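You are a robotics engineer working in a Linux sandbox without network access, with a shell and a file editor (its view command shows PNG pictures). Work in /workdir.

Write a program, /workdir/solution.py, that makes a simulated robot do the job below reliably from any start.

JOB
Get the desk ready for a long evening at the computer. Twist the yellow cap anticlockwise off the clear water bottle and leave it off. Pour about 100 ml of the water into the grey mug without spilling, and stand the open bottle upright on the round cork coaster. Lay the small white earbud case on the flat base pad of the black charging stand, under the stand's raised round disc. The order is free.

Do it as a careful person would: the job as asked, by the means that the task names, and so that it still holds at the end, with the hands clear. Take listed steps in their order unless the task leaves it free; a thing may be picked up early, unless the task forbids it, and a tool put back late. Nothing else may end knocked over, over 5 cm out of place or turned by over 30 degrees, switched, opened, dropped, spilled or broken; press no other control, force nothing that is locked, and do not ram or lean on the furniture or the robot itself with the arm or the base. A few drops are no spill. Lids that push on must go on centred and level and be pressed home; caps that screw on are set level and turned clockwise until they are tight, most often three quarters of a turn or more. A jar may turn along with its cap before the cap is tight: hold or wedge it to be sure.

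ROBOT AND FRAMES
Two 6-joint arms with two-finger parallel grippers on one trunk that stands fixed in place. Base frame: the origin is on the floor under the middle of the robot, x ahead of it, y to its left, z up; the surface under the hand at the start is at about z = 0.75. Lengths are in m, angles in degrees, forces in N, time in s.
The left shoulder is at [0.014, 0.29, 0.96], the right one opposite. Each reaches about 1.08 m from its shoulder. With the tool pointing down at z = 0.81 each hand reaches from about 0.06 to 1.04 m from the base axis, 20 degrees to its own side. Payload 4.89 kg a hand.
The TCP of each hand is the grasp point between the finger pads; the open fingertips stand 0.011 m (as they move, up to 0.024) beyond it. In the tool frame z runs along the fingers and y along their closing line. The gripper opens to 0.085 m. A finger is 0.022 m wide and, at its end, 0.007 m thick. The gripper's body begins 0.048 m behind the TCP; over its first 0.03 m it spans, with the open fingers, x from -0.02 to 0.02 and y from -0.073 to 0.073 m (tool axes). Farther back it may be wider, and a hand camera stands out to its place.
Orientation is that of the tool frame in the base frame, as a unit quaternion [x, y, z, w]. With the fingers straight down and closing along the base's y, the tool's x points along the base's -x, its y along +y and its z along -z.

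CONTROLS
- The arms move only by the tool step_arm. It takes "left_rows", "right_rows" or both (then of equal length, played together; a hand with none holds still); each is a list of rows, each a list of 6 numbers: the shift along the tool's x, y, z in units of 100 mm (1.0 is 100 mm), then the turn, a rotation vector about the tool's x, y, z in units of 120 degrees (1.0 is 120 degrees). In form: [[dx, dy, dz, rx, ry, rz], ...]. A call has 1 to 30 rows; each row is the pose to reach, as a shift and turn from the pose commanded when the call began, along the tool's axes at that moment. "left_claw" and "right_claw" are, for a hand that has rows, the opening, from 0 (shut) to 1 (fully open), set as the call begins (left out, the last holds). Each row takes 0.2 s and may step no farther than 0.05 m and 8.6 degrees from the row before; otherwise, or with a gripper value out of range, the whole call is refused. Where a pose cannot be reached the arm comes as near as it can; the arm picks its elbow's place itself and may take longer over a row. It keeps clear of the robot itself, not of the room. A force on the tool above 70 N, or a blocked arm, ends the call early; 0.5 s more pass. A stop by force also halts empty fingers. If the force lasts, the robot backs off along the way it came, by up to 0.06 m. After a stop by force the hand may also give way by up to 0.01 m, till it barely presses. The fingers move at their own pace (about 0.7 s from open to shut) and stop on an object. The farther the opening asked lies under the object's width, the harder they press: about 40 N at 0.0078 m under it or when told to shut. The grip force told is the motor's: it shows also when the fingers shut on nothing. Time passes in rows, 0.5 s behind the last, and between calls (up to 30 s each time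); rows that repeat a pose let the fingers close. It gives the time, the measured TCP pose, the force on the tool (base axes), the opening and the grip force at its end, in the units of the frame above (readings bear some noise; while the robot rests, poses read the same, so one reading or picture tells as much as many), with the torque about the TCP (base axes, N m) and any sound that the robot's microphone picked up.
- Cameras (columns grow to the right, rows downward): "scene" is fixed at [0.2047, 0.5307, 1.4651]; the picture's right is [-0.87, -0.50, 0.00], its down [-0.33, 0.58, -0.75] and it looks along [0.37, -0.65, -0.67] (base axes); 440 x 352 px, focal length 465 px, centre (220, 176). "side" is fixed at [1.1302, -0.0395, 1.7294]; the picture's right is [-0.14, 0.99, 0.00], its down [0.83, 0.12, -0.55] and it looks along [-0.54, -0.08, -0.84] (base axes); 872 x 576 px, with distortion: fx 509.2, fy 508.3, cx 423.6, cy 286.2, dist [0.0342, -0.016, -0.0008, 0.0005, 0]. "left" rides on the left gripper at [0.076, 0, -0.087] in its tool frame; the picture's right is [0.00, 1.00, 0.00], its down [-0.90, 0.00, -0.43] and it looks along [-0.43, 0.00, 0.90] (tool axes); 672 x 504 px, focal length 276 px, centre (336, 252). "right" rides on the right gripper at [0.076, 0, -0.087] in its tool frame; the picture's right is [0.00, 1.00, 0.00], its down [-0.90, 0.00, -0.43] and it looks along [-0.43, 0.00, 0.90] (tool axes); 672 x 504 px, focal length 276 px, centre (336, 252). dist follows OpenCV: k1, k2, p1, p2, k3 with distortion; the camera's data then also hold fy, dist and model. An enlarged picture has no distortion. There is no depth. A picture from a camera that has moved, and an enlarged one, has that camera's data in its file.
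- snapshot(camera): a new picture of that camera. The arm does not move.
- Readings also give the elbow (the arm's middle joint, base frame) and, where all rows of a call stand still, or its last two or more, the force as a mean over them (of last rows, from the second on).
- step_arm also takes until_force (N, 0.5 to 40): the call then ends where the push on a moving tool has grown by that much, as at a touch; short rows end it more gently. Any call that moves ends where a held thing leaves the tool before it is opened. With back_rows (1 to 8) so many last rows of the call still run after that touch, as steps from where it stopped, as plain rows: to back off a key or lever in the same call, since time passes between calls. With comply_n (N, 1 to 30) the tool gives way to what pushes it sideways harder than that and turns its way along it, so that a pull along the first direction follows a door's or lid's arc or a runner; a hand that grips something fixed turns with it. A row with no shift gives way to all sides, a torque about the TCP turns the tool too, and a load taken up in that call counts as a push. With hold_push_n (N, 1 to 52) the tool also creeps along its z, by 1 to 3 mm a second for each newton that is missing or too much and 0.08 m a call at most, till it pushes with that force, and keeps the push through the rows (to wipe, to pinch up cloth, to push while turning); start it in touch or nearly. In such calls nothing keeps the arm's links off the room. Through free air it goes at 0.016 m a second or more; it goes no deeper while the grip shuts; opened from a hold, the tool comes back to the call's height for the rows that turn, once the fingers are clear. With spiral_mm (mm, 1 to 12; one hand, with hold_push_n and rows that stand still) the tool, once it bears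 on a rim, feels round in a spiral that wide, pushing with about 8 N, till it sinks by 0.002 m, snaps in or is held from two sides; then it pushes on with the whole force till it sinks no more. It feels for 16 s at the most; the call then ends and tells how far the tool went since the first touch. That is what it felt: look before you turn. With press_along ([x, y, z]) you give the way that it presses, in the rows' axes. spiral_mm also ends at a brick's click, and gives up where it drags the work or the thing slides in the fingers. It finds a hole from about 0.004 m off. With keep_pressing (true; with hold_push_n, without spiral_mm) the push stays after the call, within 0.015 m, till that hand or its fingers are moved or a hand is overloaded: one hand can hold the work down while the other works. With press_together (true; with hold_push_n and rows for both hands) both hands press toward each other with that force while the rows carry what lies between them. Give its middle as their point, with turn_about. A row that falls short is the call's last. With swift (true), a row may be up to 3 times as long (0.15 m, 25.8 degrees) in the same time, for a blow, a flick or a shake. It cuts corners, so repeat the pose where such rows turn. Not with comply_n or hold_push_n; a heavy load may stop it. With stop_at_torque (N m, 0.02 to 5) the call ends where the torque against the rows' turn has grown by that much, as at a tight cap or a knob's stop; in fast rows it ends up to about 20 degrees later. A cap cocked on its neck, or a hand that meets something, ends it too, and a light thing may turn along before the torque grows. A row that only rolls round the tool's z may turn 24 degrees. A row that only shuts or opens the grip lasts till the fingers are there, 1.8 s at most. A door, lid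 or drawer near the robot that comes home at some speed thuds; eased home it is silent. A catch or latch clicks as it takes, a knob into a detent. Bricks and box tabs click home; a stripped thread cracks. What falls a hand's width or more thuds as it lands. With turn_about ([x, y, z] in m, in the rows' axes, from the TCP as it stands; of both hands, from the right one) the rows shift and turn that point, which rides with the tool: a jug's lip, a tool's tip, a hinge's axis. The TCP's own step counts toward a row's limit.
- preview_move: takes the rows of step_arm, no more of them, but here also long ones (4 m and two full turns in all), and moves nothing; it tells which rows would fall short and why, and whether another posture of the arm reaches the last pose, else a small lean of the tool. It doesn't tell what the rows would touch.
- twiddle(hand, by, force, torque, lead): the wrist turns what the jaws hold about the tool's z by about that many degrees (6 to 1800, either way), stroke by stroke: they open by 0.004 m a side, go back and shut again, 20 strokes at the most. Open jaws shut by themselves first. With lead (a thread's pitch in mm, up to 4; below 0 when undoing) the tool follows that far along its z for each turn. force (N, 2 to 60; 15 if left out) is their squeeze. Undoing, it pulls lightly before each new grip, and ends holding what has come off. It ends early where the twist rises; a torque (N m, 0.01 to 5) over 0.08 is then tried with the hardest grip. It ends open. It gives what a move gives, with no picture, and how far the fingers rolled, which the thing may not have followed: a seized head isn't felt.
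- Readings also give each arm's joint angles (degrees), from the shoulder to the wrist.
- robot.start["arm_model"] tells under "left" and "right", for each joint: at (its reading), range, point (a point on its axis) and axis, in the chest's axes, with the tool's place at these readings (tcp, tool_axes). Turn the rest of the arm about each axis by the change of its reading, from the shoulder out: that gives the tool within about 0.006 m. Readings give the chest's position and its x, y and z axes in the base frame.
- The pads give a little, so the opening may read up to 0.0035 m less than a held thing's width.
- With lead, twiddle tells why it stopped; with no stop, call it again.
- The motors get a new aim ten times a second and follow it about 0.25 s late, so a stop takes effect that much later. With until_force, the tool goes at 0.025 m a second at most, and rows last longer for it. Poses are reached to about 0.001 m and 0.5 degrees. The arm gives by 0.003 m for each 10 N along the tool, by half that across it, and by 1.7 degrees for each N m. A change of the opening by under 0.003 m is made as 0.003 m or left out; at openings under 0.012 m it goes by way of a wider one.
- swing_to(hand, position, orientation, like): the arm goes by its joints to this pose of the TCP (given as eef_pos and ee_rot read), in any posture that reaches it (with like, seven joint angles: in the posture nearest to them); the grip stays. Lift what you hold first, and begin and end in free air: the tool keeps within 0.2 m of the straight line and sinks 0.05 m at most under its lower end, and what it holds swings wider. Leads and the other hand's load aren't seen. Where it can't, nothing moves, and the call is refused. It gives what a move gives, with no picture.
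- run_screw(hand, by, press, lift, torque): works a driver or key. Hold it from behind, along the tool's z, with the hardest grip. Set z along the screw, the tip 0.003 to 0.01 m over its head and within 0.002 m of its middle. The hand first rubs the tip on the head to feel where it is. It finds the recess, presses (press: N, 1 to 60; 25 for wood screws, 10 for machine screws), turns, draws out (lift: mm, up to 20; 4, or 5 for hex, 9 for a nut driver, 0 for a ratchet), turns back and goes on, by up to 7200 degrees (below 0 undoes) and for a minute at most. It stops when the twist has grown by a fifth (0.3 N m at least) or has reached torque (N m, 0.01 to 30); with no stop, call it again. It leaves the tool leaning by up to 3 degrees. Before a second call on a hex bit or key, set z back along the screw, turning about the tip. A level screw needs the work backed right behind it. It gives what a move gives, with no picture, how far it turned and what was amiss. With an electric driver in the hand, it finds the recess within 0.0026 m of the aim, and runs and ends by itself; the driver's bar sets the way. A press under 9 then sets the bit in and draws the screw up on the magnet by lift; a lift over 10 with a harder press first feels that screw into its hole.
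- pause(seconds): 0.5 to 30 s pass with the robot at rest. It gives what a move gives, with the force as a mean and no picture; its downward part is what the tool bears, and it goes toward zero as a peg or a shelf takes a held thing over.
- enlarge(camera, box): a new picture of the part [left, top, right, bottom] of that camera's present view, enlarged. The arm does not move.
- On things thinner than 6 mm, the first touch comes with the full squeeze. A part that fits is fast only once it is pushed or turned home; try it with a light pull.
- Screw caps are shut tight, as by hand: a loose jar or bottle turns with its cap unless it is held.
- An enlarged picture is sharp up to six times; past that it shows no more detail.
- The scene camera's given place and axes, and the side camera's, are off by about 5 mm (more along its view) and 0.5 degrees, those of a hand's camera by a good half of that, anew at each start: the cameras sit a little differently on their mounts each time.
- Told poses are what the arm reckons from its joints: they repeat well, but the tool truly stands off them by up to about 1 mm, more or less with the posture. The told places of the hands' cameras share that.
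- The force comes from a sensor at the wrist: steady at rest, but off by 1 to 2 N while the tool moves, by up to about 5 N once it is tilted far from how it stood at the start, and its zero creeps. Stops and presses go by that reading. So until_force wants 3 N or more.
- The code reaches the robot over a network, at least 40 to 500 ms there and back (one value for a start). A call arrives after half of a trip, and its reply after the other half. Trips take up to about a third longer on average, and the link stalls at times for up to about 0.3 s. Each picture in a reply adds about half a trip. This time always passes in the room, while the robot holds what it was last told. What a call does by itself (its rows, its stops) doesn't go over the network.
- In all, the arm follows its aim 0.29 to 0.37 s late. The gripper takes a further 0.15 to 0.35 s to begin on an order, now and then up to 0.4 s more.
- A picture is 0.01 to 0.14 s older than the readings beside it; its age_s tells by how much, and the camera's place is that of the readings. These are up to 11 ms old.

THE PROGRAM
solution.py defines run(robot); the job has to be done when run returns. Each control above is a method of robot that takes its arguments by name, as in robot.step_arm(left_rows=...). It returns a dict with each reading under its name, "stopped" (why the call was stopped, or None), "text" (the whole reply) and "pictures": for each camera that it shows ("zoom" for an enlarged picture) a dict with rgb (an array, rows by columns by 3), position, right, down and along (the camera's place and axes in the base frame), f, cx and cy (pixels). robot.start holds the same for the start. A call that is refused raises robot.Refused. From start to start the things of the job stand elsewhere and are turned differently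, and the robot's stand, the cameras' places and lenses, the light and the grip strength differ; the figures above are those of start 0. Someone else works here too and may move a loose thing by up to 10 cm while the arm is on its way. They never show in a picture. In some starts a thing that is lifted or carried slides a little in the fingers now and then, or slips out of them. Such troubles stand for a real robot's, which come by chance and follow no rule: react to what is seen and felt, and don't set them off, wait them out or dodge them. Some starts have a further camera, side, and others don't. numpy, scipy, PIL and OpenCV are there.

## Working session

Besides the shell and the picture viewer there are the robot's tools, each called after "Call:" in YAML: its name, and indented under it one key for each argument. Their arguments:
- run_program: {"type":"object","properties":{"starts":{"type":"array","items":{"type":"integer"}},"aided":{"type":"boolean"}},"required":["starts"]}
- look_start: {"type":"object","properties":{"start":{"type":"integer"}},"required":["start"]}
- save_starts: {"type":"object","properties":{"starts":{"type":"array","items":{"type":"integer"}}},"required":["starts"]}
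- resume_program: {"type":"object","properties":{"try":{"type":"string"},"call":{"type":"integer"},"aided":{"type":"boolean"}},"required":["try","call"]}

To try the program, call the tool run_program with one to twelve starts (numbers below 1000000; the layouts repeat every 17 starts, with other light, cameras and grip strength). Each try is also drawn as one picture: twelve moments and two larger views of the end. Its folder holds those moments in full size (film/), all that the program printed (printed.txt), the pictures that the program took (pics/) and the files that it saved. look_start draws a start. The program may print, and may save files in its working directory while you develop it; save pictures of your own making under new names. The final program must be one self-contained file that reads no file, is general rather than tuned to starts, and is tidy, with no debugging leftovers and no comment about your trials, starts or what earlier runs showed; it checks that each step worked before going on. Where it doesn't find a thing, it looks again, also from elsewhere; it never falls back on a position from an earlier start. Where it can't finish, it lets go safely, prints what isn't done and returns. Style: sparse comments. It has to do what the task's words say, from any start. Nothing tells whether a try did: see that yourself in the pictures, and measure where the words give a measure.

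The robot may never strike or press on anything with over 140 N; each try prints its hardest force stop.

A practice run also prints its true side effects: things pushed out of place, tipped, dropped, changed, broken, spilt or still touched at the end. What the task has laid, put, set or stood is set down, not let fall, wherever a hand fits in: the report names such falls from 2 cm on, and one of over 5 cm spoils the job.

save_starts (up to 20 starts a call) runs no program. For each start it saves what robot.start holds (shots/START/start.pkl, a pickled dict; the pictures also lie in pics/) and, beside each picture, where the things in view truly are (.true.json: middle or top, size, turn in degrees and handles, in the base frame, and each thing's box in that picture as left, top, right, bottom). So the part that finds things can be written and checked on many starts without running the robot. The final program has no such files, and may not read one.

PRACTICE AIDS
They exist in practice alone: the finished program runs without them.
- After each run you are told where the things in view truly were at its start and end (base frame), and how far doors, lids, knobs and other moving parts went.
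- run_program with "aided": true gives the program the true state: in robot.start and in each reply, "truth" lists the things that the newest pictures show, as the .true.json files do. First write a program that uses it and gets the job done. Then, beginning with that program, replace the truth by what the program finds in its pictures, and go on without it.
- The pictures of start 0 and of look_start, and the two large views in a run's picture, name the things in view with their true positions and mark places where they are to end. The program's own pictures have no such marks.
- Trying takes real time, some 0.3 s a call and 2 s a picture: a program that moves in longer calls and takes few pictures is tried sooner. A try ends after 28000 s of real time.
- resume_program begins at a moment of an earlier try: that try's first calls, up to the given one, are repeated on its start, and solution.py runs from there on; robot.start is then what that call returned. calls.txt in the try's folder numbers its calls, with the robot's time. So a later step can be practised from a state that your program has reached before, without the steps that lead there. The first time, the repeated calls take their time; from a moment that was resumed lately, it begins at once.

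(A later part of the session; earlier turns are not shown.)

```bash
cd /workdir && cat dev/p1_vision.py
```

```text
# ---------------------------------------------------------------- pictures

EYE = np.array([0.076, 0.0, -0.087])
EYE_AXES = np.array([[0, 1, 0], [-0.9017, 0, -0.4323], [-0.4323, 0, 0.9017]]).T
FRAME, FOCAL = (672, 504), 275.8
# The hand's own fingers and body in its camera's picture.
OWN_HAND = np.array([[0, 385], [140, 350], [195, 288], [255, 288], [245, 370], [245, 430], [427, 430],
                     [427, 370], [417, 288], [477, 288], [532, 350], [672, 385], [672, 504], [0, 504]])


class View:
    def __init__(self, picture, mount=np.zeros(6), tint=np.ones(3)):
        axes = np.column_stack([picture[k] for k in ('right', 'down', 'along')])
        self.eye = picture['position'] + axes @ mount[:3]
        self.axes = axes @ Rotation.from_rotvec(mount[3:]).as_matrix()
        self.f = picture['f']
        self.centre = np.array([picture['cx'], picture['cy']]) - 0.5
        self.rgb = picture['rgb'].astype(np.float32) / tint.astype(np.float32)
        self.seen = np.ones(self.rgb.shape[:2], np.float32)
        hand = (OWN_HAND - np.array(FRAME) / 2) * self.f / FOCAL + self.centre
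        cv2.fillPoly(self.seen, [hand.astype(np.int32)], 0)
        self.channels = {}

    def pixel(self, points):
        c = (np.asarray(points) - self.eye) @ self.axes
        return c[..., :2] / np.maximum(c[..., 2:], 1e-3) * self.f + self.centre

    def ray(self, pixels):
        u = (np.asarray(pixels) - self.centre) / self.f
        return np.concatenate([u, np.ones_like(u[..., :1])], -1) @ self.axes.T

    def channel(self, name):
        if name not in self.channels:
            r, g, b = cv2.split(cv2.GaussianBlur(self.rgb, (0, 0), 0.7) + 8)
            top, low = np.maximum(np.maximum(r, g), b), np.minimum(np.minimum(r, g), b)
            hue = (g - b) / np.maximum(r - b, 4)
            self.channels[name] = {
                'light': lambda: np.log((r + g + b) / 3),
                'white': lambda: np.clip(2 * low - top, 0, 255) / 128,
                'yellow': lambda: np.clip((np.minimum(r, g) - b) / top * 3 - 0.4, 0, 1) * np.clip(hue * 8 - 4.9, 0, 1),
                'cork': lambda: np.clip((r - b) / 70, 0, 1),
                'blue': lambda: np.log(b / r),
            }[name]().astype(np.float32)
        return self.channels[name]

    def read(self, image, pixels):
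        """Values of an image at rows by columns of pixels; NaN where they are not seen."""
        image = self.channel(image) if isinstance(image, str) else image
        u = pixels.astype(np.float32)
        values = cv2.remap(image, u, None, cv2.INTER_LINEAR)
        values[cv2.remap(self.seen, u, None, cv2.INTER_LINEAR) < 0.99] = np.nan
        return values

    def sample(self, image, points):
        return self.read(image, self.pixel(points))


def grid(x0, x1, y0, y1, step, height=0.0):
    x, y = np.meshgrid(np.arange(x0, x1, step), np.arange(y0, y1, step), indexing='ij')
    return np.stack([x, y, np.full_like(x, DESK + height)], -1)


def desk_tint(pictures):
    """Colour cast of the camera, taking the dark desk top as grey."""
    points = grid(0.5, 0.9, -0.4, 0.3, 0.005)
    views = [View(p) for p in pictures]
    colours = np.vstack([v.sample(v.rgb, points).reshape(-1, 3) for v in views])
    colours = colours[np.isfinite(colours[:, 0]) & (colours.min(1) > 20)]
    return np.median(colours / colours.mean(1, keepdims=True), axis=0)


def calibrate(pictures):
    """How the hand's camera sits on its mount, from features seen in several pictures."""
    sift = cv2.SIFT_create(contrastThreshold=0.012)
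    found = []
    for p in pictures:
        grey = (np.sqrt(cv2.cvtColor(p['rgb'], cv2.COLOR_RGB2GRAY) / 255) * 255).astype(np.uint8)
        points, codes = sift.detectAndCompute(grey, View(p).seen.astype(np.uint8))
        found.append((np.array([k.pt for k in points]) - 0.25, codes))
    pairs = []
    for i in range(len(pictures)):
        for j in range(i):
            if min(len(found[i][0]), len(found[j][0])) < 2:
                continue
            matches = cv2.BFMatcher().knnMatch(found[i][1], found[j][1], k=2)
            good = [(m.queryIdx, m.trainIdx) for m, n in matches if m.distance < 0.8 * n.distance]
            if good:
                a, b = np.array(good).T
                pairs.append((i, j, found[i][0][a], found[j][0][b]))
    bare = [dict(p, rgb=p['rgb'][:1, :1]) for p in pictures]

    def meet(mount):
        views = [View(p, mount) for p in bare]
        gaps, heights = [], []
        for i, j, a, b in pairs:
            ra, rb, base = views[i].ray(a), views[j].ray(b), views[j].eye - views[i].eye
            n = np.cross(ra, rb)
            nn = (n * n).sum(1) + 1e-12
            gaps.append(n @ base / np.sqrt(nn))
            heights.append(views[i].eye[2] + ra[:, 2] * (np.cross(base, rb) * n).sum(1) / nn - DESK)
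        return np.concatenate(gaps), np.concatenate(heights)

    mount = np.zeros(6)
    if not pairs:
        return mount
    spread = np.array([0.003, 0.003, 0.006] + [math.radians(0.3)] * 3)
    for gate, level in ((0.012, None), (0.003, None), (0.002, 0.006), (0.002, 0.003)):
        gaps, heights = meet(mount)
        use = (np.abs(gaps) < gate) & (heights > -0.03) & (heights < 0.25)
        if use.sum() < 40:
            return np.zeros(6)
        flat = np.zeros_like(use)
        if level:
            tries = np.arange(-0.022, 0.022, 0.0005)
            top = max(tries, key=lambda h: (use & (np.abs(heights - h) < 0.0015)).sum())
            flat = use & (np.abs(heights - top) < level)

        def misfit(x):
            gaps, heights = meet(x * spread)
            # The camera's height shows only against the desk top; till then it is held.
            return np.r_[gaps[use] / 0.0008, heights[flat] / 0.002, x, 0 if level else 1000 * EYE_AXES[2] @ x[:3]]

        mount = least_squares(misfit, mount / spread, loss='soft_l1', diff_step=1e-3, x_scale=1.0).x * spread
    return mount


def search(view, channel, outline, height, inside, outside, area, yaws, step, hidden):
    """Places (score, x, y, yaw) where the channel falls across the outline, at all but a few hidden points."""
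    points = grid(*area, step, height)
    flat = view.sample(channel, points)
    rows, cols = flat.shape
    pad = int((np.abs(outline[0]).max() * 1.5 + outside) / step) + 2
    flat = np.pad(flat, pad, constant_values=np.nan)

    def moved(offset):
        i, j = pad + np.round(offset[:2] / step).astype(int)
        return flat[i:i + rows, j:j + cols]

    scores = []
    for yaw in yaws:
        edge, normal = (part @ spin(yaw).T for part in outline)
        steps = np.nan_to_num([moved(p - inside * n) - moved(p + outside * n) for p, n in zip(edge, normal)])
        scores.append(np.sort(steps, axis=0)[hidden:hidden + 6].mean(0))
    best, turn = np.max(scores, axis=0), np.argmax(scores, axis=0)
    places = []
    for _ in range(3):
        i, j = np.unravel_index(best.argmax(), best.shape)
        places.append((best[i, j], *points[i, j, :2], yaws[turn[i, j]]))
        best[np.linalg.norm(points - points[i, j], axis=-1) < 0.03] = -1
    return places


def fit_edges(view, parts, place, reach=0.005, turns=False):
    """Refines a place (x, y, yaw). Each part is (channel, points, outward directions, tangents).

    Returns the place and the share of the points that lie on an edge falling outwards."""
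    points, outward, tangent = (np.vstack([part[k] for part in parts]) for k in (1, 2, 3))
    owner = np.concatenate([[k] * len(part[1]) for k, part in enumerate(parts)])
    scale = view.f / np.linalg.norm(at(place, points[:, 2].mean()) - view.eye)
    x = np.r_[place, 0.0]
    free = np.array([1, 1, turns, 1], bool)

    def pixels(x, shift=0):
        return view.pixel((points + outward * x[3] + shift) @ spin(x[2]).T + at(x))

    for width in (reach, reach / 2, reach / 3):
        here = pixels(x)
        normal = (pixels(x, tangent * 1e-4) - here)[:, ::-1] * [1, -1]
        normal /= np.linalg.norm(normal, axis=1, keepdims=True) + 1e-12
        normal *= np.sign(((pixels(x, outward * 1e-4) - here) * normal).sum(1, keepdims=True))
        offsets = np.linspace(-1, 1, 41) * max(width * scale, 2.5)
        lines = here[:, None] + offsets[None, :, None] * normal[:, None]
        values = np.zeros(lines.shape[:2], np.float32)
        for k, part in enumerate(parts):
            values[owner == k] = view.read(part[0], lines[owner == k])
        fall = np.nan_to_num(values[:, :-4] - values[:, 4:])
        target = lines[np.arange(len(lines)), fall.argmax(1) + 2]
        strong = fall.max(1) > 0.012
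        if strong.sum() < 8:
            return np.asarray(place, float), 0.0

        def misfit(change):
            y = x.copy()
            y[free] += change
            return np.r_[(((pixels(y) - target) * normal).sum(1) / scale)[strong], y[3]] * 1000

        fit = least_squares(misfit, np.zeros(free.sum()), loss='cauchy', f_scale=0.6,
                            x_scale=np.array([0.001, 0.001, 1, 0.001])[free])
        x[free] += fit.x
    close = (np.abs(fit.fun[:-1]) < max(1.0, 700 / scale)).sum() / len(points)
    return x[:3], close if abs(x[3]) < 0.003 else 0.0


def level_part(channel, outline, height):
    return channel, outline[0] + height * UP, outline[1], np.cross(UP, outline[1])


# channel, outline, height, inner and outer margin, least contrast
LOOKS = {
    'bottle': ('yellow', lambda n: circle(CAP_R, n), CAP_TOP - 0.004, 0.006, 0.014, 0.3),
    'neck': ('yellow', lambda n: circle(CAP_R, n), RING_H, 0.001, 0.006, 0.1),
    'mug': ('light', lambda n: circle(MUG_R - 0.0005, n), MUG_H - 0.001, 0.002, 0.005, 0.15),
    'coaster': ('cork', lambda n: circle(COASTER_R, n), COASTER_H - 0.001, 0.006, 0.006, 0.3),
    'case': ('white', lambda n: rounded(CASE_L - 0.001, CASE_W - 0.001, 0.012, n), CASE_H - 0.003, 0.005, 0.009, 0.4),
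    'case on edge': ('white', lambda n: rounded(CASE_L - 0.001, CASE_H, 0.005, n), CASE_W - 0.012, 0.005, 0.009, 0.4),
    'puck': ('white', lambda n: circle(PUCK_R, n), PAD_H + PUCK[2], 0.009, 0.012, 0.4),
}
STANCES = ('case', 'case on edge')
WORK_AREA = (0.34, 1.14, -0.7, 0.6)


def spot(view, name, near=None, radius=0.15):
    """Candidates (score, x, y, yaw) for a thing in one view, the best first."""
    channel, outline, height, inside, outside, least = LOOKS[name]
    area = WORK_AREA if near is None else (near[0] - radius, near[0] + radius, near[1] - radius, near[1] + radius)
    yaws = range(-90, 90, 15) if name in STANCES else (0,)
    places = search(view, channel, outline(16), height, inside, outside, area, yaws,
                    0.002 if near is None else 0.0015, 6 if name == 'coaster' else 2)
    return [p for p in places if p[0] > least]


def candidates(views, name):
    """Places (x, y, yaw, score) where views agree on a thing, the likeliest first."""
    found = np.array([p for view in views for p in spot(view, name)]).reshape(-1, 4)
    places = []
    while len(found):
        close = cdist(found[:, 1:3], found[:, 1:3]) < 0.015
        chosen = close[(close @ found[:, 0]).argmax()]
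        group, found = found[chosen], found[~chosen]
        places.append(np.r_[np.median(group[:, 1:3], axis=0), group[group[:, 0].argmax(), 3], group[:, 0].sum()])
    return places


def measure(view, name, near, radius):
    """The exact place (x, y, yaw) of a thing in a close view, or None."""
    channel, outline, height = LOOKS[name][:3]
    edge, normal = outline(64)
    for _, *place in spot(view, name, near, radius) + [(0, *near[:2], 0)] * (name == 'neck'):
        if name == 'bottle':
            # On the camera's side, the cap's outline is its lower edge.
            height = np.where(normal @ (view.eye - at(place)) > 0, RING_H - 0.0025, CAP_TOP - 0.0015)[:, None]
        place, share = fit_edges(view, [level_part(channel, (edge, normal), height)], place,
                                 0.008 if name == 'bottle' else 0.005, name in STANCES)
        log('share', name, share)  # dbg
        if name == 'mug' and np.mean(view.sample('cork', [at(place, height) + circle(0.008, 12)[0]]) > 0.6) > 0.5:
            continue
        if name in STANCES and not case_shows(view, place, name):
            continue
        if name == 'case on edge' and lid_side(view, place) is None:
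            continue
        if share > (0.4 if name == 'coaster' else 0.55):
            return place
    return None


def case_shows(view, place, stance):
    """Whether the case's top shows at this place: white, and crossed by no sharp edge."""
    edge, normal = rounded(CASE_L, CASE_W, 0.012, 100)
    if stance == 'case':
        top = np.array([(edge - 0.006 * normal) * k + CASE_H * UP for k in (1, 0.5)])
    else:
        top = np.array([np.linspace([-0.018, y, CASE_W], [0.018, y, CASE_W], 28) for y in (-0.008, 0.008)])
    turned = spin(place[2]).T
    light, white = (np.nan_to_num(view.sample(name, at(place, -0.001) + top @ turned)) for name in ('light', 'white'))
    desk = np.nanmedian(np.r_[view.sample('white', [at(place) + (edge + 0.025 * normal) @ turned])[0], 0.4])
    return np.abs(light[:, 2:] - light[:, :-2]).max() < 0.4 and np.median(white) > desk + 0.35


def lid_comes_first(view, edge, across, along):
    """Whether the thin lid lies between this edge of the case and its dark seam; None if no seam shows."""
    steps = np.arange(-0.006, 0.027, 0.00025)
    points = edge + steps[:, None, None] * across + np.linspace(-0.009, 0.009, 11)[:, None] * along
    light = np.median(np.nan_to_num(view.sample('light', points)), axis=1).astype(np.float32)
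    offsets = steps - steps[np.argmax(light[6:54] - light[:48]) + 3]
    dips = cv2.morphologyEx(light[:, None], cv2.MORPH_BLACKHAT, np.ones((21, 1), np.uint8))[:, 0]
    dips[(offsets < 0.006) | (offsets > 0.02)] = 0
    log('seam', offsets[dips.argmax()], dips.max())  # dbg
    seam = offsets[dips.argmax()]
    return bool(seam < CASE_H / 2) if dips.max() > 0.25 and np.abs(seam - SEAM_DEPTHS).min() < 0.002 else None


def lid_side(view, place):
    """The bearing that the lid of a case on its edge faces; None if unclear."""
    far = place[2] + math.copysign(90, heading(place[2] + 90) @ (at(place) - view.eye))
    edge = at(place, CASE_W - 0.002) + heading(far) * CASE_H / 2
    first = lid_comes_first(view, edge, -heading(far), heading(place[2]))
    return None if first is None else far + 180 * (not first)


def lid_is_down(view, foot, yaw):
    """For a case lying flat with the middle of its underside at foot; None if it doesn't show so."""
    near = yaw + math.copysign(90, heading(yaw + 90) @ (view.eye - foot))
    return lid_comes_first(view, foot + 0.002 * UP + heading(near) * (CASE_W / 2 - 0.001), UP, heading(yaw))


def case_at_stand(view, stand):
    """The middle of a pale body of the case's size on or next to the stand's base, or None."""
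    points = grid(stand[0] - 0.13, stand[0] + 0.06, stand[1] - 0.09, stand[1] + 0.09, 0.001, PAD_H + CASE_H / 2)
    light = view.sample('light', points)
    pale = np.nan_to_num(light) > np.nanpercentile(light, [50, 98]).mean()
    pale = cv2.morphologyEx(pale.astype(np.uint8), cv2.MORPH_OPEN, np.ones((13, 13), np.uint8))
    count, labels = cv2.connectedComponents(pale)
    for k in range(1, count):
        body = labels == k
        if 0.9 < body.sum() * 1e-6 / (CASE_L * CASE_W) < 2 and np.median(light[body]) > np.nanmedian(light) + 0.5:
            return points[body].mean(0)
    return None


def cap_is_on(view, bottle):
    top = at(bottle, CAP_TOP - 0.002) + [circle(r, 12)[0] for r in (0.002, 0.004, 0.006)]
    log('cap top', np.nanmedian(view.sample('yellow', top)))  # dbg
    return np.nanmedian(view.sample('yellow', top)) > 0.5


def ring_in_hand(view, position, axes):
    """Where the yellow ring on the bottle's neck is in the left tool's frame; None if it doesn't show."""
    middles = np.array(list(product(np.arange(0.055, 0.13, 0.001), [0], np.arange(-0.06, 0.06, 0.001))))
    across = np.cross(middles, [0, 1, 0]) / np.linalg.norm(middles, axis=1, keepdims=True)
    rim = np.stack([c * across + [0, s, 0] for c, s, _ in circle(1, 24)[0]], 1)
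    on, outside, inside = (np.nan_to_num(view.sample('yellow', position + (middles[:, None] + r * rim) @ axes.T))
                           for r in (0.015, 0.023, 0.003))
    score = (on - outside - inside).mean(1)
    log('ring', middles[score.argmax()], score.max())  # dbg
    return middles[score > 0.9 * score.max()].mean(0) if score.max() > 0.25 else None


def puck_part(middle):
    facing = aim(180, -30)
    ring, out = (part @ facing.T for part in circle(PUCK_R, 28))
    return 'white', ring + middle + PAD_H * UP, out, np.cross(facing[:, 2], out)


def stand_parts():
    edge, normal = rounded(0.093, 0.111, 0.02, 140)
    front = normal[:, 0] < -0.45
    stem = np.linspace([0.04, 0, PAD_H + 0.004], [0.04, 0, PAD_H + 0.05], 10)
    side = np.tile([0.0, 1, 0], (10, 1))
    return [level_part('light', (edge[front] + [0.0135, 0, 0], normal[front]), PAD_H - 0.001), puck_part(PUCK),
            ('light', np.vstack([stem + 0.0042 * side, stem - 0.0042 * side]), np.vstack([-side, side]),
             np.tile(UP, (20, 1)))]


def measure_stand(view, near):
    """The pad's place (x, y, yaw): its white puck gives a first fix, the base's black front the turn."""
    parts = stand_parts()
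    _, edge, normal, _ = parts[0]
    stem = np.linspace([0.04, 0, PAD_H + 0.008], [0.04, 0, PAD_H + 0.05], 12)
    dark = np.vstack([edge - 0.007 * UP, stem])
    light = np.vstack([edge - 0.005 * normal, stem + [0, 0.009, 0]])

    def contrast(place):
        values = view.sample('light', np.array([light, dark]) @ spin(place[2]).T + at(place))
        return np.clip(np.nan_to_num(values[0] - values[1]), -1, 0.7).mean()

    for _, *puck in spot(view, 'puck', near):
        puck, roundness = fit_edges(view, [puck_part(PUCK * UP)], puck, 0.015)
        place = max((np.r_[(at(puck) - spin(yaw) @ PUCK)[:2], yaw] for yaw in range(-60, 61, 2)), key=contrast)
        fitted, share = fit_edges(view, parts, place, turns=True)
        log('stand', roundness, contrast(place), share, place, fitted)  # dbg
        if roundness > 0.6 and contrast(place) > 0.35 and share > 0.65:
            return fitted
    return None


def handle_bearing(views, mug):
    """Direction of the mug's handle: a pale bar beside the rim in every view. None if unclear."""
    yaws = np.arange(0, 360, 3)
    reach = np.linspace(0.046, 0.068, 8)
    height = np.interp(reach, [0.046, 0.056, 0.068], [0.078, 0.077, 0.067])
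    bar = at(mug) + heading(yaws)[:, None] * reach[:, None] + height[:, None] * UP
    side = heading(yaws + 90)[:, None] * 0.013
    scores = []
    for view in views:
        middle, left, right = (view.sample('light', bar + k * side) for k in (0, 1, -1))
        scores.append(np.clip(np.nan_to_num(middle - np.maximum(left, right)), -0.1, 0.3).mean(1))
    score = np.mean(scores, axis=0)
    best = yaws[score.argmax()]
    rival = score[np.abs(wrap(yaws - best)) > 25].max()
    return float(best) if score.max() > max(rival, 0) + 0.04 else None


MAP_AREA, MAP_STEP = (0.3, 1.15, -0.75, 0.7), 0.004


def on_map(image, x, y):
    i, j = (np.clip(np.round((v - low) / MAP_STEP).astype(int), 0, size - 1)
            for v, low, size in zip((x, y), MAP_AREA[::2], image.shape))
    return image[i, j]


def bareness(view):
    """1 where a picture shows plain dark desk top, 0 elsewhere."""
    light = view.channel('light')
    smooth = cv2.GaussianBlur(light, (0, 0), 1.0)
    edges = cv2.morphologyEx(smooth, cv2.MORPH_GRADIENT, np.ones((3, 3), np.uint8))
    usual = np.nanmedian(view.sample('light', grid(0.5, 0.9, -0.4, 0.3, 0.01)))
    around = cv2.medianBlur(np.clip(light * 40, 0, 255).astype(np.uint8), 61) / 40
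    rgb = cv2.GaussianBlur(view.rgb, (0, 0), 1.2)
    colour = np.ptp(rgb, axis=2) / (rgb.max(2) + 20)
    plain = (edges < 0.2) & (colour < 0.12) & (np.abs(smooth - around) < 0.4) & (np.abs(around - usual - 0.15) < 0.65)
    return large_parts(cv2.morphologyEx(plain.astype(np.uint8), cv2.MORPH_OPEN, np.ones((3, 3), np.uint8)), 4000)


def large_parts(mask, least):
    _, labels, stats, _ = cv2.connectedComponentsWithStats(mask.astype(np.uint8), connectivity=4)
    return ((stats[labels, cv2.CC_STAT_AREA] >= least) & (labels > 0)).astype(np.float32)


def clutter_map(views):
    """Cells of the desk that most views don't show as bare, and the x of the desk's front edge."""
    cells = grid(*MAP_AREA, MAP_STEP, 0.003)
    bare = np.array([view.sample(bareness(view), cells) for view in views])
    taken = (bare > 0.5).sum(0) <= 0.35 * np.isfinite(bare).sum(0)
    front = int(np.argmax(taken.mean(1) < 0.4))
    taken[:front + 2] = False
    return large_parts(taken, 12) > 0, cells[front, 0, 0]


def water_wall(view, mug):
    """Heights on the mug's far inner wall, and its blueness there."""
    heights = np.arange(-0.004, 0.075, 0.00025)
    radii = np.interp(heights, [MUG_FLOOR, MUG_H], MUG_BORE)
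    around = heading(bearing(at(mug) - view.eye) + np.linspace(-40, 40, 41))
    wall = at(mug) + around * radii[:, None, None] + heights[:, None, None] * UP
    sight = view.eye - wall
    mouth = wall + sight * ((MUG_H - heights)[:, None] / sight[..., 2])[..., None] - at(mug, MUG_H)
    blue = np.where(np.linalg.norm(mouth, axis=-1) < MUG_BORE[1] - 0.001, view.sample('blue', wall), np.nan)
    return heights, blue


def water_in(view, mug):
    """Millilitres in the mug, from the line where the bluish water meets the cream wall; None if unclear."""
    heights, blue = water_wall(view, mug)
    rows = np.isfinite(blue).sum(1) > 10
    # Tea stains are narrow brown lines; the closing wipes them out.
    clean = cv2.morphologyEx(np.nan_to_num(blue, nan=-9).astype(np.float32), cv2.MORPH_CLOSE, np.ones((25, 1), np.uint8))
    heights, blue = heights[rows], np.nanmedian(np.where(np.isfinite(blue), clean, np.nan)[rows], axis=1)
    if len(blue) < 100:
        return None
    band = np.convolve(blue, np.ones(10) / 10, 'valid')
    fall = band[:-12] - band[12:]
    if fall.max() < 0.02:
        return None
    depth = max(heights[fall.argmax() + 10] - MUG_FLOOR, 0)
    return math.pi * np.interp(depth / 2, [0, MUG_H - MUG_FLOOR], MUG_BORE) ** 2 * depth * 1e6
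```

```bash
cd /workdir && cat dev/p2_motion.py; cat dev/dbg.py
```

```text
# ---------------------------------------------------------------- keeping clear

class Desk:
    """Where things stand. Bodies are tested against them as rows of spheres (x, y, z, radius)."""
    SIZES = {'bottle': (BOTTLE_R + 0.002, CAP_TOP), 'cap': (CAP_R + 0.002, CAP_H), 'mug': (MUG_R + 0.001, MUG_H),
             'coaster': (COASTER_R, COASTER_H), 'case': (0.034, CASE_H)}

    def __init__(self):
        self.places = {}
        self.handle = None
        self.clutter, self.front, self.layers = None, None, []

    def set_clutter(self, clutter):
        """Takes things lying about to be no higher than they are wide, but for the lamp's broad foot on the left."""
        def wide(cells, grown):
            small, large = (cv2.getStructuringElement(cv2.MORPH_ELLIPSE, (n, n)) for n in (cells, grown))
            return cv2.dilate(cv2.erode(clutter.astype(np.uint8), small), large) & clutter

        left = grid(*MAP_AREA, MAP_STEP)[..., 1] > 0.2
        layers = ((0.013, wide(1, 1)), (0.026, wide(5, 9)), (0.042, wide(9, 17)), (0.42, wide(31, 11) & left))
        self.clutter = clutter
        self.layers = [(height, cv2.distanceTransform(1 - cells, cv2.DIST_L2, 5) * MAP_STEP - MAP_STEP / 2)
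                       for height, cells in layers]

    def claim(self, name):
        """Takes a known thing's footprint out of the clutter."""
        place = self.places[name]
        u, v, _ = np.moveaxis(np.abs((grid(*MAP_AREA, MAP_STEP) - at(place)) @ spin(place[2])), -1, 0)
        if name == 'case':
            own = (u < CASE_L / 2 + 0.009) & (v < CASE_W / 2 + 0.009)
        else:
            own = np.hypot(u, v) < {'bottle': 0.05, 'coaster': 0.065}.get(name, 0.095)
        self.set_clutter(large_parts(self.clutter & ~own, 12) > 0)

    def ground(self, place):
        return COASTER_H * ('coaster' in self.places and apart(place, self.places['coaster']) < COASTER_R)

    def posts(self, skip):
        posts = [(*p[:2], *self.SIZES[name]) for name, p in self.places.items() if name not in (*skip, 'stand')]
        if 'stand' in self.places and 'stand' not in skip:
            stand = self.places['stand']
            posts += [(*(at(stand) + spin(stand[2]) @ [0.013, y, 0])[:2], 0.048, 0.165) for y in (-0.03, 0, 0.03)]
        if 'mug' in self.places and 'mug' not in skip:
            mug = at(self.places['mug'])
            if self.handle is None:
                posts.append((*mug[:2], 0.078, 0.084))
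            else:
                posts += [(*(mug + r * heading(self.handle))[:2], 0.013, h) for r, h in ((0.05, 0.085), (0.066, 0.08))]
        return posts

    def room(self, spheres, skip=()):
        x, y, height, radius = (spheres - [0, 0, DESK, 0]).reshape(-1, 4).T
        gaps = [np.hypot(np.maximum(x - 0.16, 0), np.maximum(height - 0.05, 0))]
        if 'top' not in skip:
            gaps.append(height)
        if 'stand' in self.places and 'stand' not in skip:
            gaps.append(self.places['stand'][0] - x)
        for px, py, r, h in self.posts(skip):
            gaps.append(np.hypot(np.maximum(np.hypot(x - px, y - py) - r, 0), np.maximum(height - h, 0)))
        if 'clutter' not in skip:
            for h, distance in self.layers:
                gaps.append(np.hypot(on_map(distance, x, y), np.maximum(height - h, 0)))
        return (np.min(gaps, axis=0) - radius).reshape(spheres.shape[:-1])

    def free_spots(self, near, keep_off=()):
        """Places on the bare desk top, roomy and near ones first."""
        spots = grid(*WORK_AREA, 0.02).reshape(-1, 3)
        room = self.room(np.c_[spots, np.zeros(len(spots))], ('top',))
        room = np.minimum(room, spots[:, 0] - self.front - 0.02)
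        for name, distance in keep_off:
            if name in self.places:
                room = np.minimum(room, np.linalg.norm(spots - at(self.places[name]), axis=1) - distance)
        score = np.minimum(room, 0.07) - 0.12 * np.linalg.norm(spots - at(near), axis=1)
        return [spots[k] for k in np.argsort(-score) if room[k] > 0.035]


def gripper_spheres(width):
    tip = np.interp(width, [0.03, 0.058, 0.085], [0.0235, 0.02, 0.014])
    y = width / 2
    span = min(y + 0.04, 0.075)
    finger = [(x, y + 0.0035, tip - z, 0.004) for x in (-0.007, 0.007) for z in (0.004, 0.012, 0.02, 0.03)]
    finger += [(0, y + 0.012, -0.022, 0.014), (0, span - 0.019, -0.042, 0.019), (0, span - 0.021, -0.065, 0.022),
               (0, 0.02, -0.07, 0.022), (0, 0.03, -0.095, 0.03)]
    body = [(0.083, 0, -0.095, 0.018), (0.055, 0, -0.1, 0.018), (-0.04, 0, -0.098, 0.024),
            (0, 0, -0.12, 0.04), (0, 0, -0.15, 0.043), (0, 0, -0.18, 0.043), (0, 0, -0.21, 0.045)]
    return np.vstack([finger, np.array(finger) * [1, -1, 1, 1], body])


def bottle_spheres(ring):
    """The bottle with its neck ring at this place of the left tool's frame, and room under its foot for a slide."""
    sizes = [(h, 0.032) for h in (0.032, 0.055, 0.08, 0.105, 0.125)] + [(0.155, 0.025), (0.18, 0.018), (0.2, 0.017)]
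    foot = [(h, y, z, 0.008) for y, z, _ in circle(0.025, 8)[0] for h in (-0.017, -0.004, 0.008)]
    spheres = np.array([(h, 0, 0, r) for h, r in sizes] + foot)
    axes = np.array([unit(ring), [0, 1, 0], np.cross(unit(ring), [0, 1, 0])])
    return np.c_[(spheres[:, :3] - [RING_H, 0, 0]) @ axes + ring, spheres[:, 3]]


# ---------------------------------------------------------------- arms
# A pose is (x, y, z, yaw, dip, roll), the angles as aim() takes them.

UPPER, FORE, OFFSET, WRIST, HAND = 0.425, 0.392, 0.134, 0.1, 0.242
SHOULDER = np.array([0.06, -0.42, 0.96])
LIMITS = np.array([[-150, 150], [-80, 105], [14, 155], [-60, 265], [-150, 150], [-176, 176]])
OPEN = 0.085
NO_LOAD = np.zeros((0, 4))


def reach(position, axes, flip):
    """Joint angles and link spheres of the right arm at a tool pose; None where it is out of reach."""
    z = axes[:, 2]
    centre = position - HAND * z - SHOULDER
    radius = math.hypot(*centre[:2])
    if radius <= OFFSET:
        return None
    pan = bearing(centre) - math.degrees(math.asin(OFFSET / radius))
    out, side = heading(pan), heading(pan + 90)
    bend = flip * math.acos(np.clip(z @ side, -1, 1))
    pitch = math.atan2(-flip * z @ out, -flip * z[2])
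    link = out * math.cos(pitch) - UP * math.sin(pitch)
    far, high = (centre - WRIST * link) @ out, (centre - WRIST * link)[2]
    cosine = (far ** 2 + high ** 2 - UPPER ** 2 - FORE ** 2) / (2 * UPPER * FORE)
    if abs(cosine) > 1:
        return None
    elbow = math.acos(cosine)
    lift = math.atan2(far, high) - math.atan2(FORE * math.sin(elbow), UPPER + FORE * cosine)
    roll = math.atan2(axes[:, 1] @ link, -axes[:, 0] @ link)
    joints = np.r_[pan, np.degrees([lift, elbow, lift + elbow - pitch, bend, roll])]
    joints[3] = wrap(joints[3] - 104) + 104
    if (joints < LIMITS[:, 0]).any() or (joints > LIMITS[:, 1]).any():
        return None
    knee, wrist = UPPER * (out * math.sin(lift) + UP * math.cos(lift)), out * far + UP * high
    points = np.vstack([np.linspace(0, knee, 5) + 0.138 * side, np.linspace(knee, wrist, 8),
                        wrist + np.outer([-0.02, 0.02, 0.05, 0.085, 0.125], side),
                        centre - np.outer([0.125, 0.07, 0.035, 0], link), centre - 0.02 * z])
    return joints, np.c_[points + SHOULDER, [0.065] * 6 + [0.05] * 7 + [0.06] * 3 + [0.05] * 7]


def line(corners, step=0.025, turn=7.0):
    """Poses along straight lines through the corners, without the first."""
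    poses = []
    for a, b in zip(corners, corners[1:]):
        count = math.ceil(max(np.linalg.norm((b - a)[:3]) / step, np.abs((b - a)[3:]).sum() / turn) - 1e-6)
        poses += [a + (b - a) * (k + 1) / count for k in range(count)]
    return poses or [corners[-1]]


def shifted(pose, shift):
    return pose + np.r_[shift, 0, 0, 0]


class Arm:
    def __init__(self, robot, desk, side):
        self.robot, self.desk, self.side = robot, desk, side
        self.mirror = np.array([1, -1 if side == 'left' else 1, 1])
        self.flip, self.load, self.other = 1, NO_LOAD, None
        self.note(robot.start)
        yaw = wrap(bearing(self.axes[:, 1]) - 90)
        self.pose = np.r_[self.position, (yaw - 180, 90, 0) if side == 'left' else (yaw, 90, 180)]

    def note(self, reply):
        self.position = np.array(reply[self.side + '_eef_pos'])
        self.axes = Rotation.from_quat(reply[self.side + '_ee_rot']).as_matrix()
        self.width = reply[self.side + '_width']
        self.force = np.array(reply[self.side + '_contact_force'])
        self.angles = reply[self.side + '_joint angles']
        return reply

    def tilted(self):
        """The measured angle between the tool's x and the vertical."""
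        return math.degrees(math.atan2(math.hypot(*self.axes[:2, 0]), self.axes[2, 0]))

    def radial(self, point):
        return bearing(np.asarray(point)[:2] - (SHOULDER * self.mirror)[:2])

    def solve(self, pose, flip=None):
        return reach(pose[:3] * self.mirror, aim(*pose[3:]) * np.outer(self.mirror, self.mirror), flip or self.flip)

    def bodies(self, poses, width=None, load=None):
        """The arm's spheres at each pose; None if one is out of reach."""
        hand = np.vstack([gripper_spheres(width or self.width), self.load if load is None else load])
        bodies = []
        for pose in poses:
            solved = self.solve(pose)
            if solved is None:
                return None
            bodies.append(np.vstack([np.c_[hand[:, :3] @ aim(*pose[3:]).T + pose[:3], hand[:, 3]],
                                     solved[1] * np.r_[self.mirror, 1]]))
        return np.array(bodies)

    def room(self, poses, skip=(), width=None, load=None, avoid=()):
        """Clearance at each pose from the things, the other arm and the spheres to avoid."""
        bodies = self.bodies(poses, width, load)
        if bodies is None:
            return np.full(len(poses), -1.0)
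        room = self.desk.room(bodies, skip)
        for spheres in (*avoid, None if 'arm' in skip else self.other.bodies([self.other.pose])):
            if spheres is not None:
                room = np.minimum(room, between(bodies, spheres) - 0.01)
        return room.min(1)

    def route(self, goal, skip=(), margin=0.02):
        """The lowest and straightest clear way to the goal, as corners; None if there is none."""
        start = self.pose
        if self.room([goal], skip)[0] <= 0:
            return None
        aside = heading(bearing(goal - start) + 90)
        ways, climb = [(0, [start, goal])], 6 if len(self.load) else 2
        for lift in (0, 0.015, 0.03, 0.05, 0.07, 0.1, 0.14, 0.19, 0.25, 0.32, 0.4):
            a, b = (np.r_[p[:2], max(start[2], goal[2]) + lift, p[3:]] for p in (start, goal))
            for swerve in (0, 0.05, -0.05, 0.1, -0.1, 0.17, -0.17):
                ways.append((climb * lift + abs(swerve), [start, a, shifted((a + b) / 2, swerve * aside), b, goal]))
        for _, corners in sorted(ways, key=lambda way: way[0]):
            poses = np.array([start] + line(corners))
            room = self.room(poses, skip)
            need = [room[k] + 0.15 * np.linalg.norm((poses - poses[k])[:, :3], axis=1) for k in (0, -1)]
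            if room.min() > -0.5 and (room > np.minimum(np.minimum(*need), margin) - 0.001).all():
                return corners
        return None

    def travel(self, goal, skip=(), margin=0.02, step=0.035):
        corners = self.route(goal, skip, margin)
        if corners is None:
            raise Stuck(f'no clear way for the {self.side} hand')
        self.follow(line(corners, step))

    def move(self, goal, step=0.02):
        self.follow(line([self.pose, goal], step))

    def follow(self, poses, **options):
        """Goes through the poses. With until_force, tells whether something was touched."""
        for k in range(0, len(poses), 29):
            part = poses[k:k + 29]
            rows = [np.r_[self.axes.T @ (p[:3] - self.position) * 10,
                          Rotation.from_matrix(self.axes.T @ aim(*p[3:])).as_rotvec(degrees=True) / 120].tolist()
                    for p in part + part[-1:]]
            reply = self.note(self.robot.step_arm(**{self.side + '_rows': rows}, **options))
            misses = [np.linalg.norm(p[:3] - self.position) + 0.05 * np.linalg.norm(aim(*p[3:]) - self.axes)
                      for p in [self.pose] + part]
            if reply['stopped'] or misses[-1] > 0.01:
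                self.pose = np.r_[self.position, ([self.pose] + part)[int(np.argmin(misses))][3:]]
                log('stopped', self.side, reply['stopped'], self.pose, part[-1], self.force, self.width)  # dbg
                if options and 'force' in (reply['stopped'] or ''):
                    return True
                raise Stuck(f"the {self.side} hand stopped: {reply['stopped'] or 'it fell short'}")
            self.pose = part[-1]
        return False

    def feel(self, goal, force=4.0, step=0.002):
        """Moves gently to the goal; true if a touch, felt twice at the same place, ends the move."""
        last = None
        for _ in range(6):
            if not self.follow(line([self.pose, goal], step), until_force=force):
                return False
            if last is not None and np.linalg.norm(self.position - last) < 0.0015:
                break
            last = self.position
        return True

    def grip(self, width):
        self.note(self.robot.step_arm(**{self.side + '_rows': [[0.0] * 6], self.side + '_claw': min(width / OPEN, 1.0)}))
        return self.width

    def rest(self, seconds):
        self.note(self.robot.pause(seconds=seconds))

    def swing(self, goal, flip):
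        joints = self.solve(goal, flip)[0].tolist()
        self.note(self.robot.swing_to(hand=self.side, position=goal[:3].tolist(), like=joints[:2] + [0.0] + joints[2:],
                                      orientation=Rotation.from_matrix(aim(*goal[3:])).as_quat().tolist()))
        self.pose, self.flip = goal, 1 if self.angles[5] > 0 else -1


def between(these, those):
    """For each of these spheres, the gap to the nearest of those."""
    a, b = these.reshape(-1, 4), those.reshape(-1, 4)
    return ((cdist(a[:, :3], b[:, :3]) - b[:, 3]).min(1) - a[:, 3]).reshape(these.shape[:-1])


np.set_printoptions(precision=4, suppress=True, linewidth=200)
LOG = open('log.txt', 'a')
def log(*a):
    print(*[round(x, 4) if isinstance(x, float) else x for x in a], file=LOG, flush=True)
```

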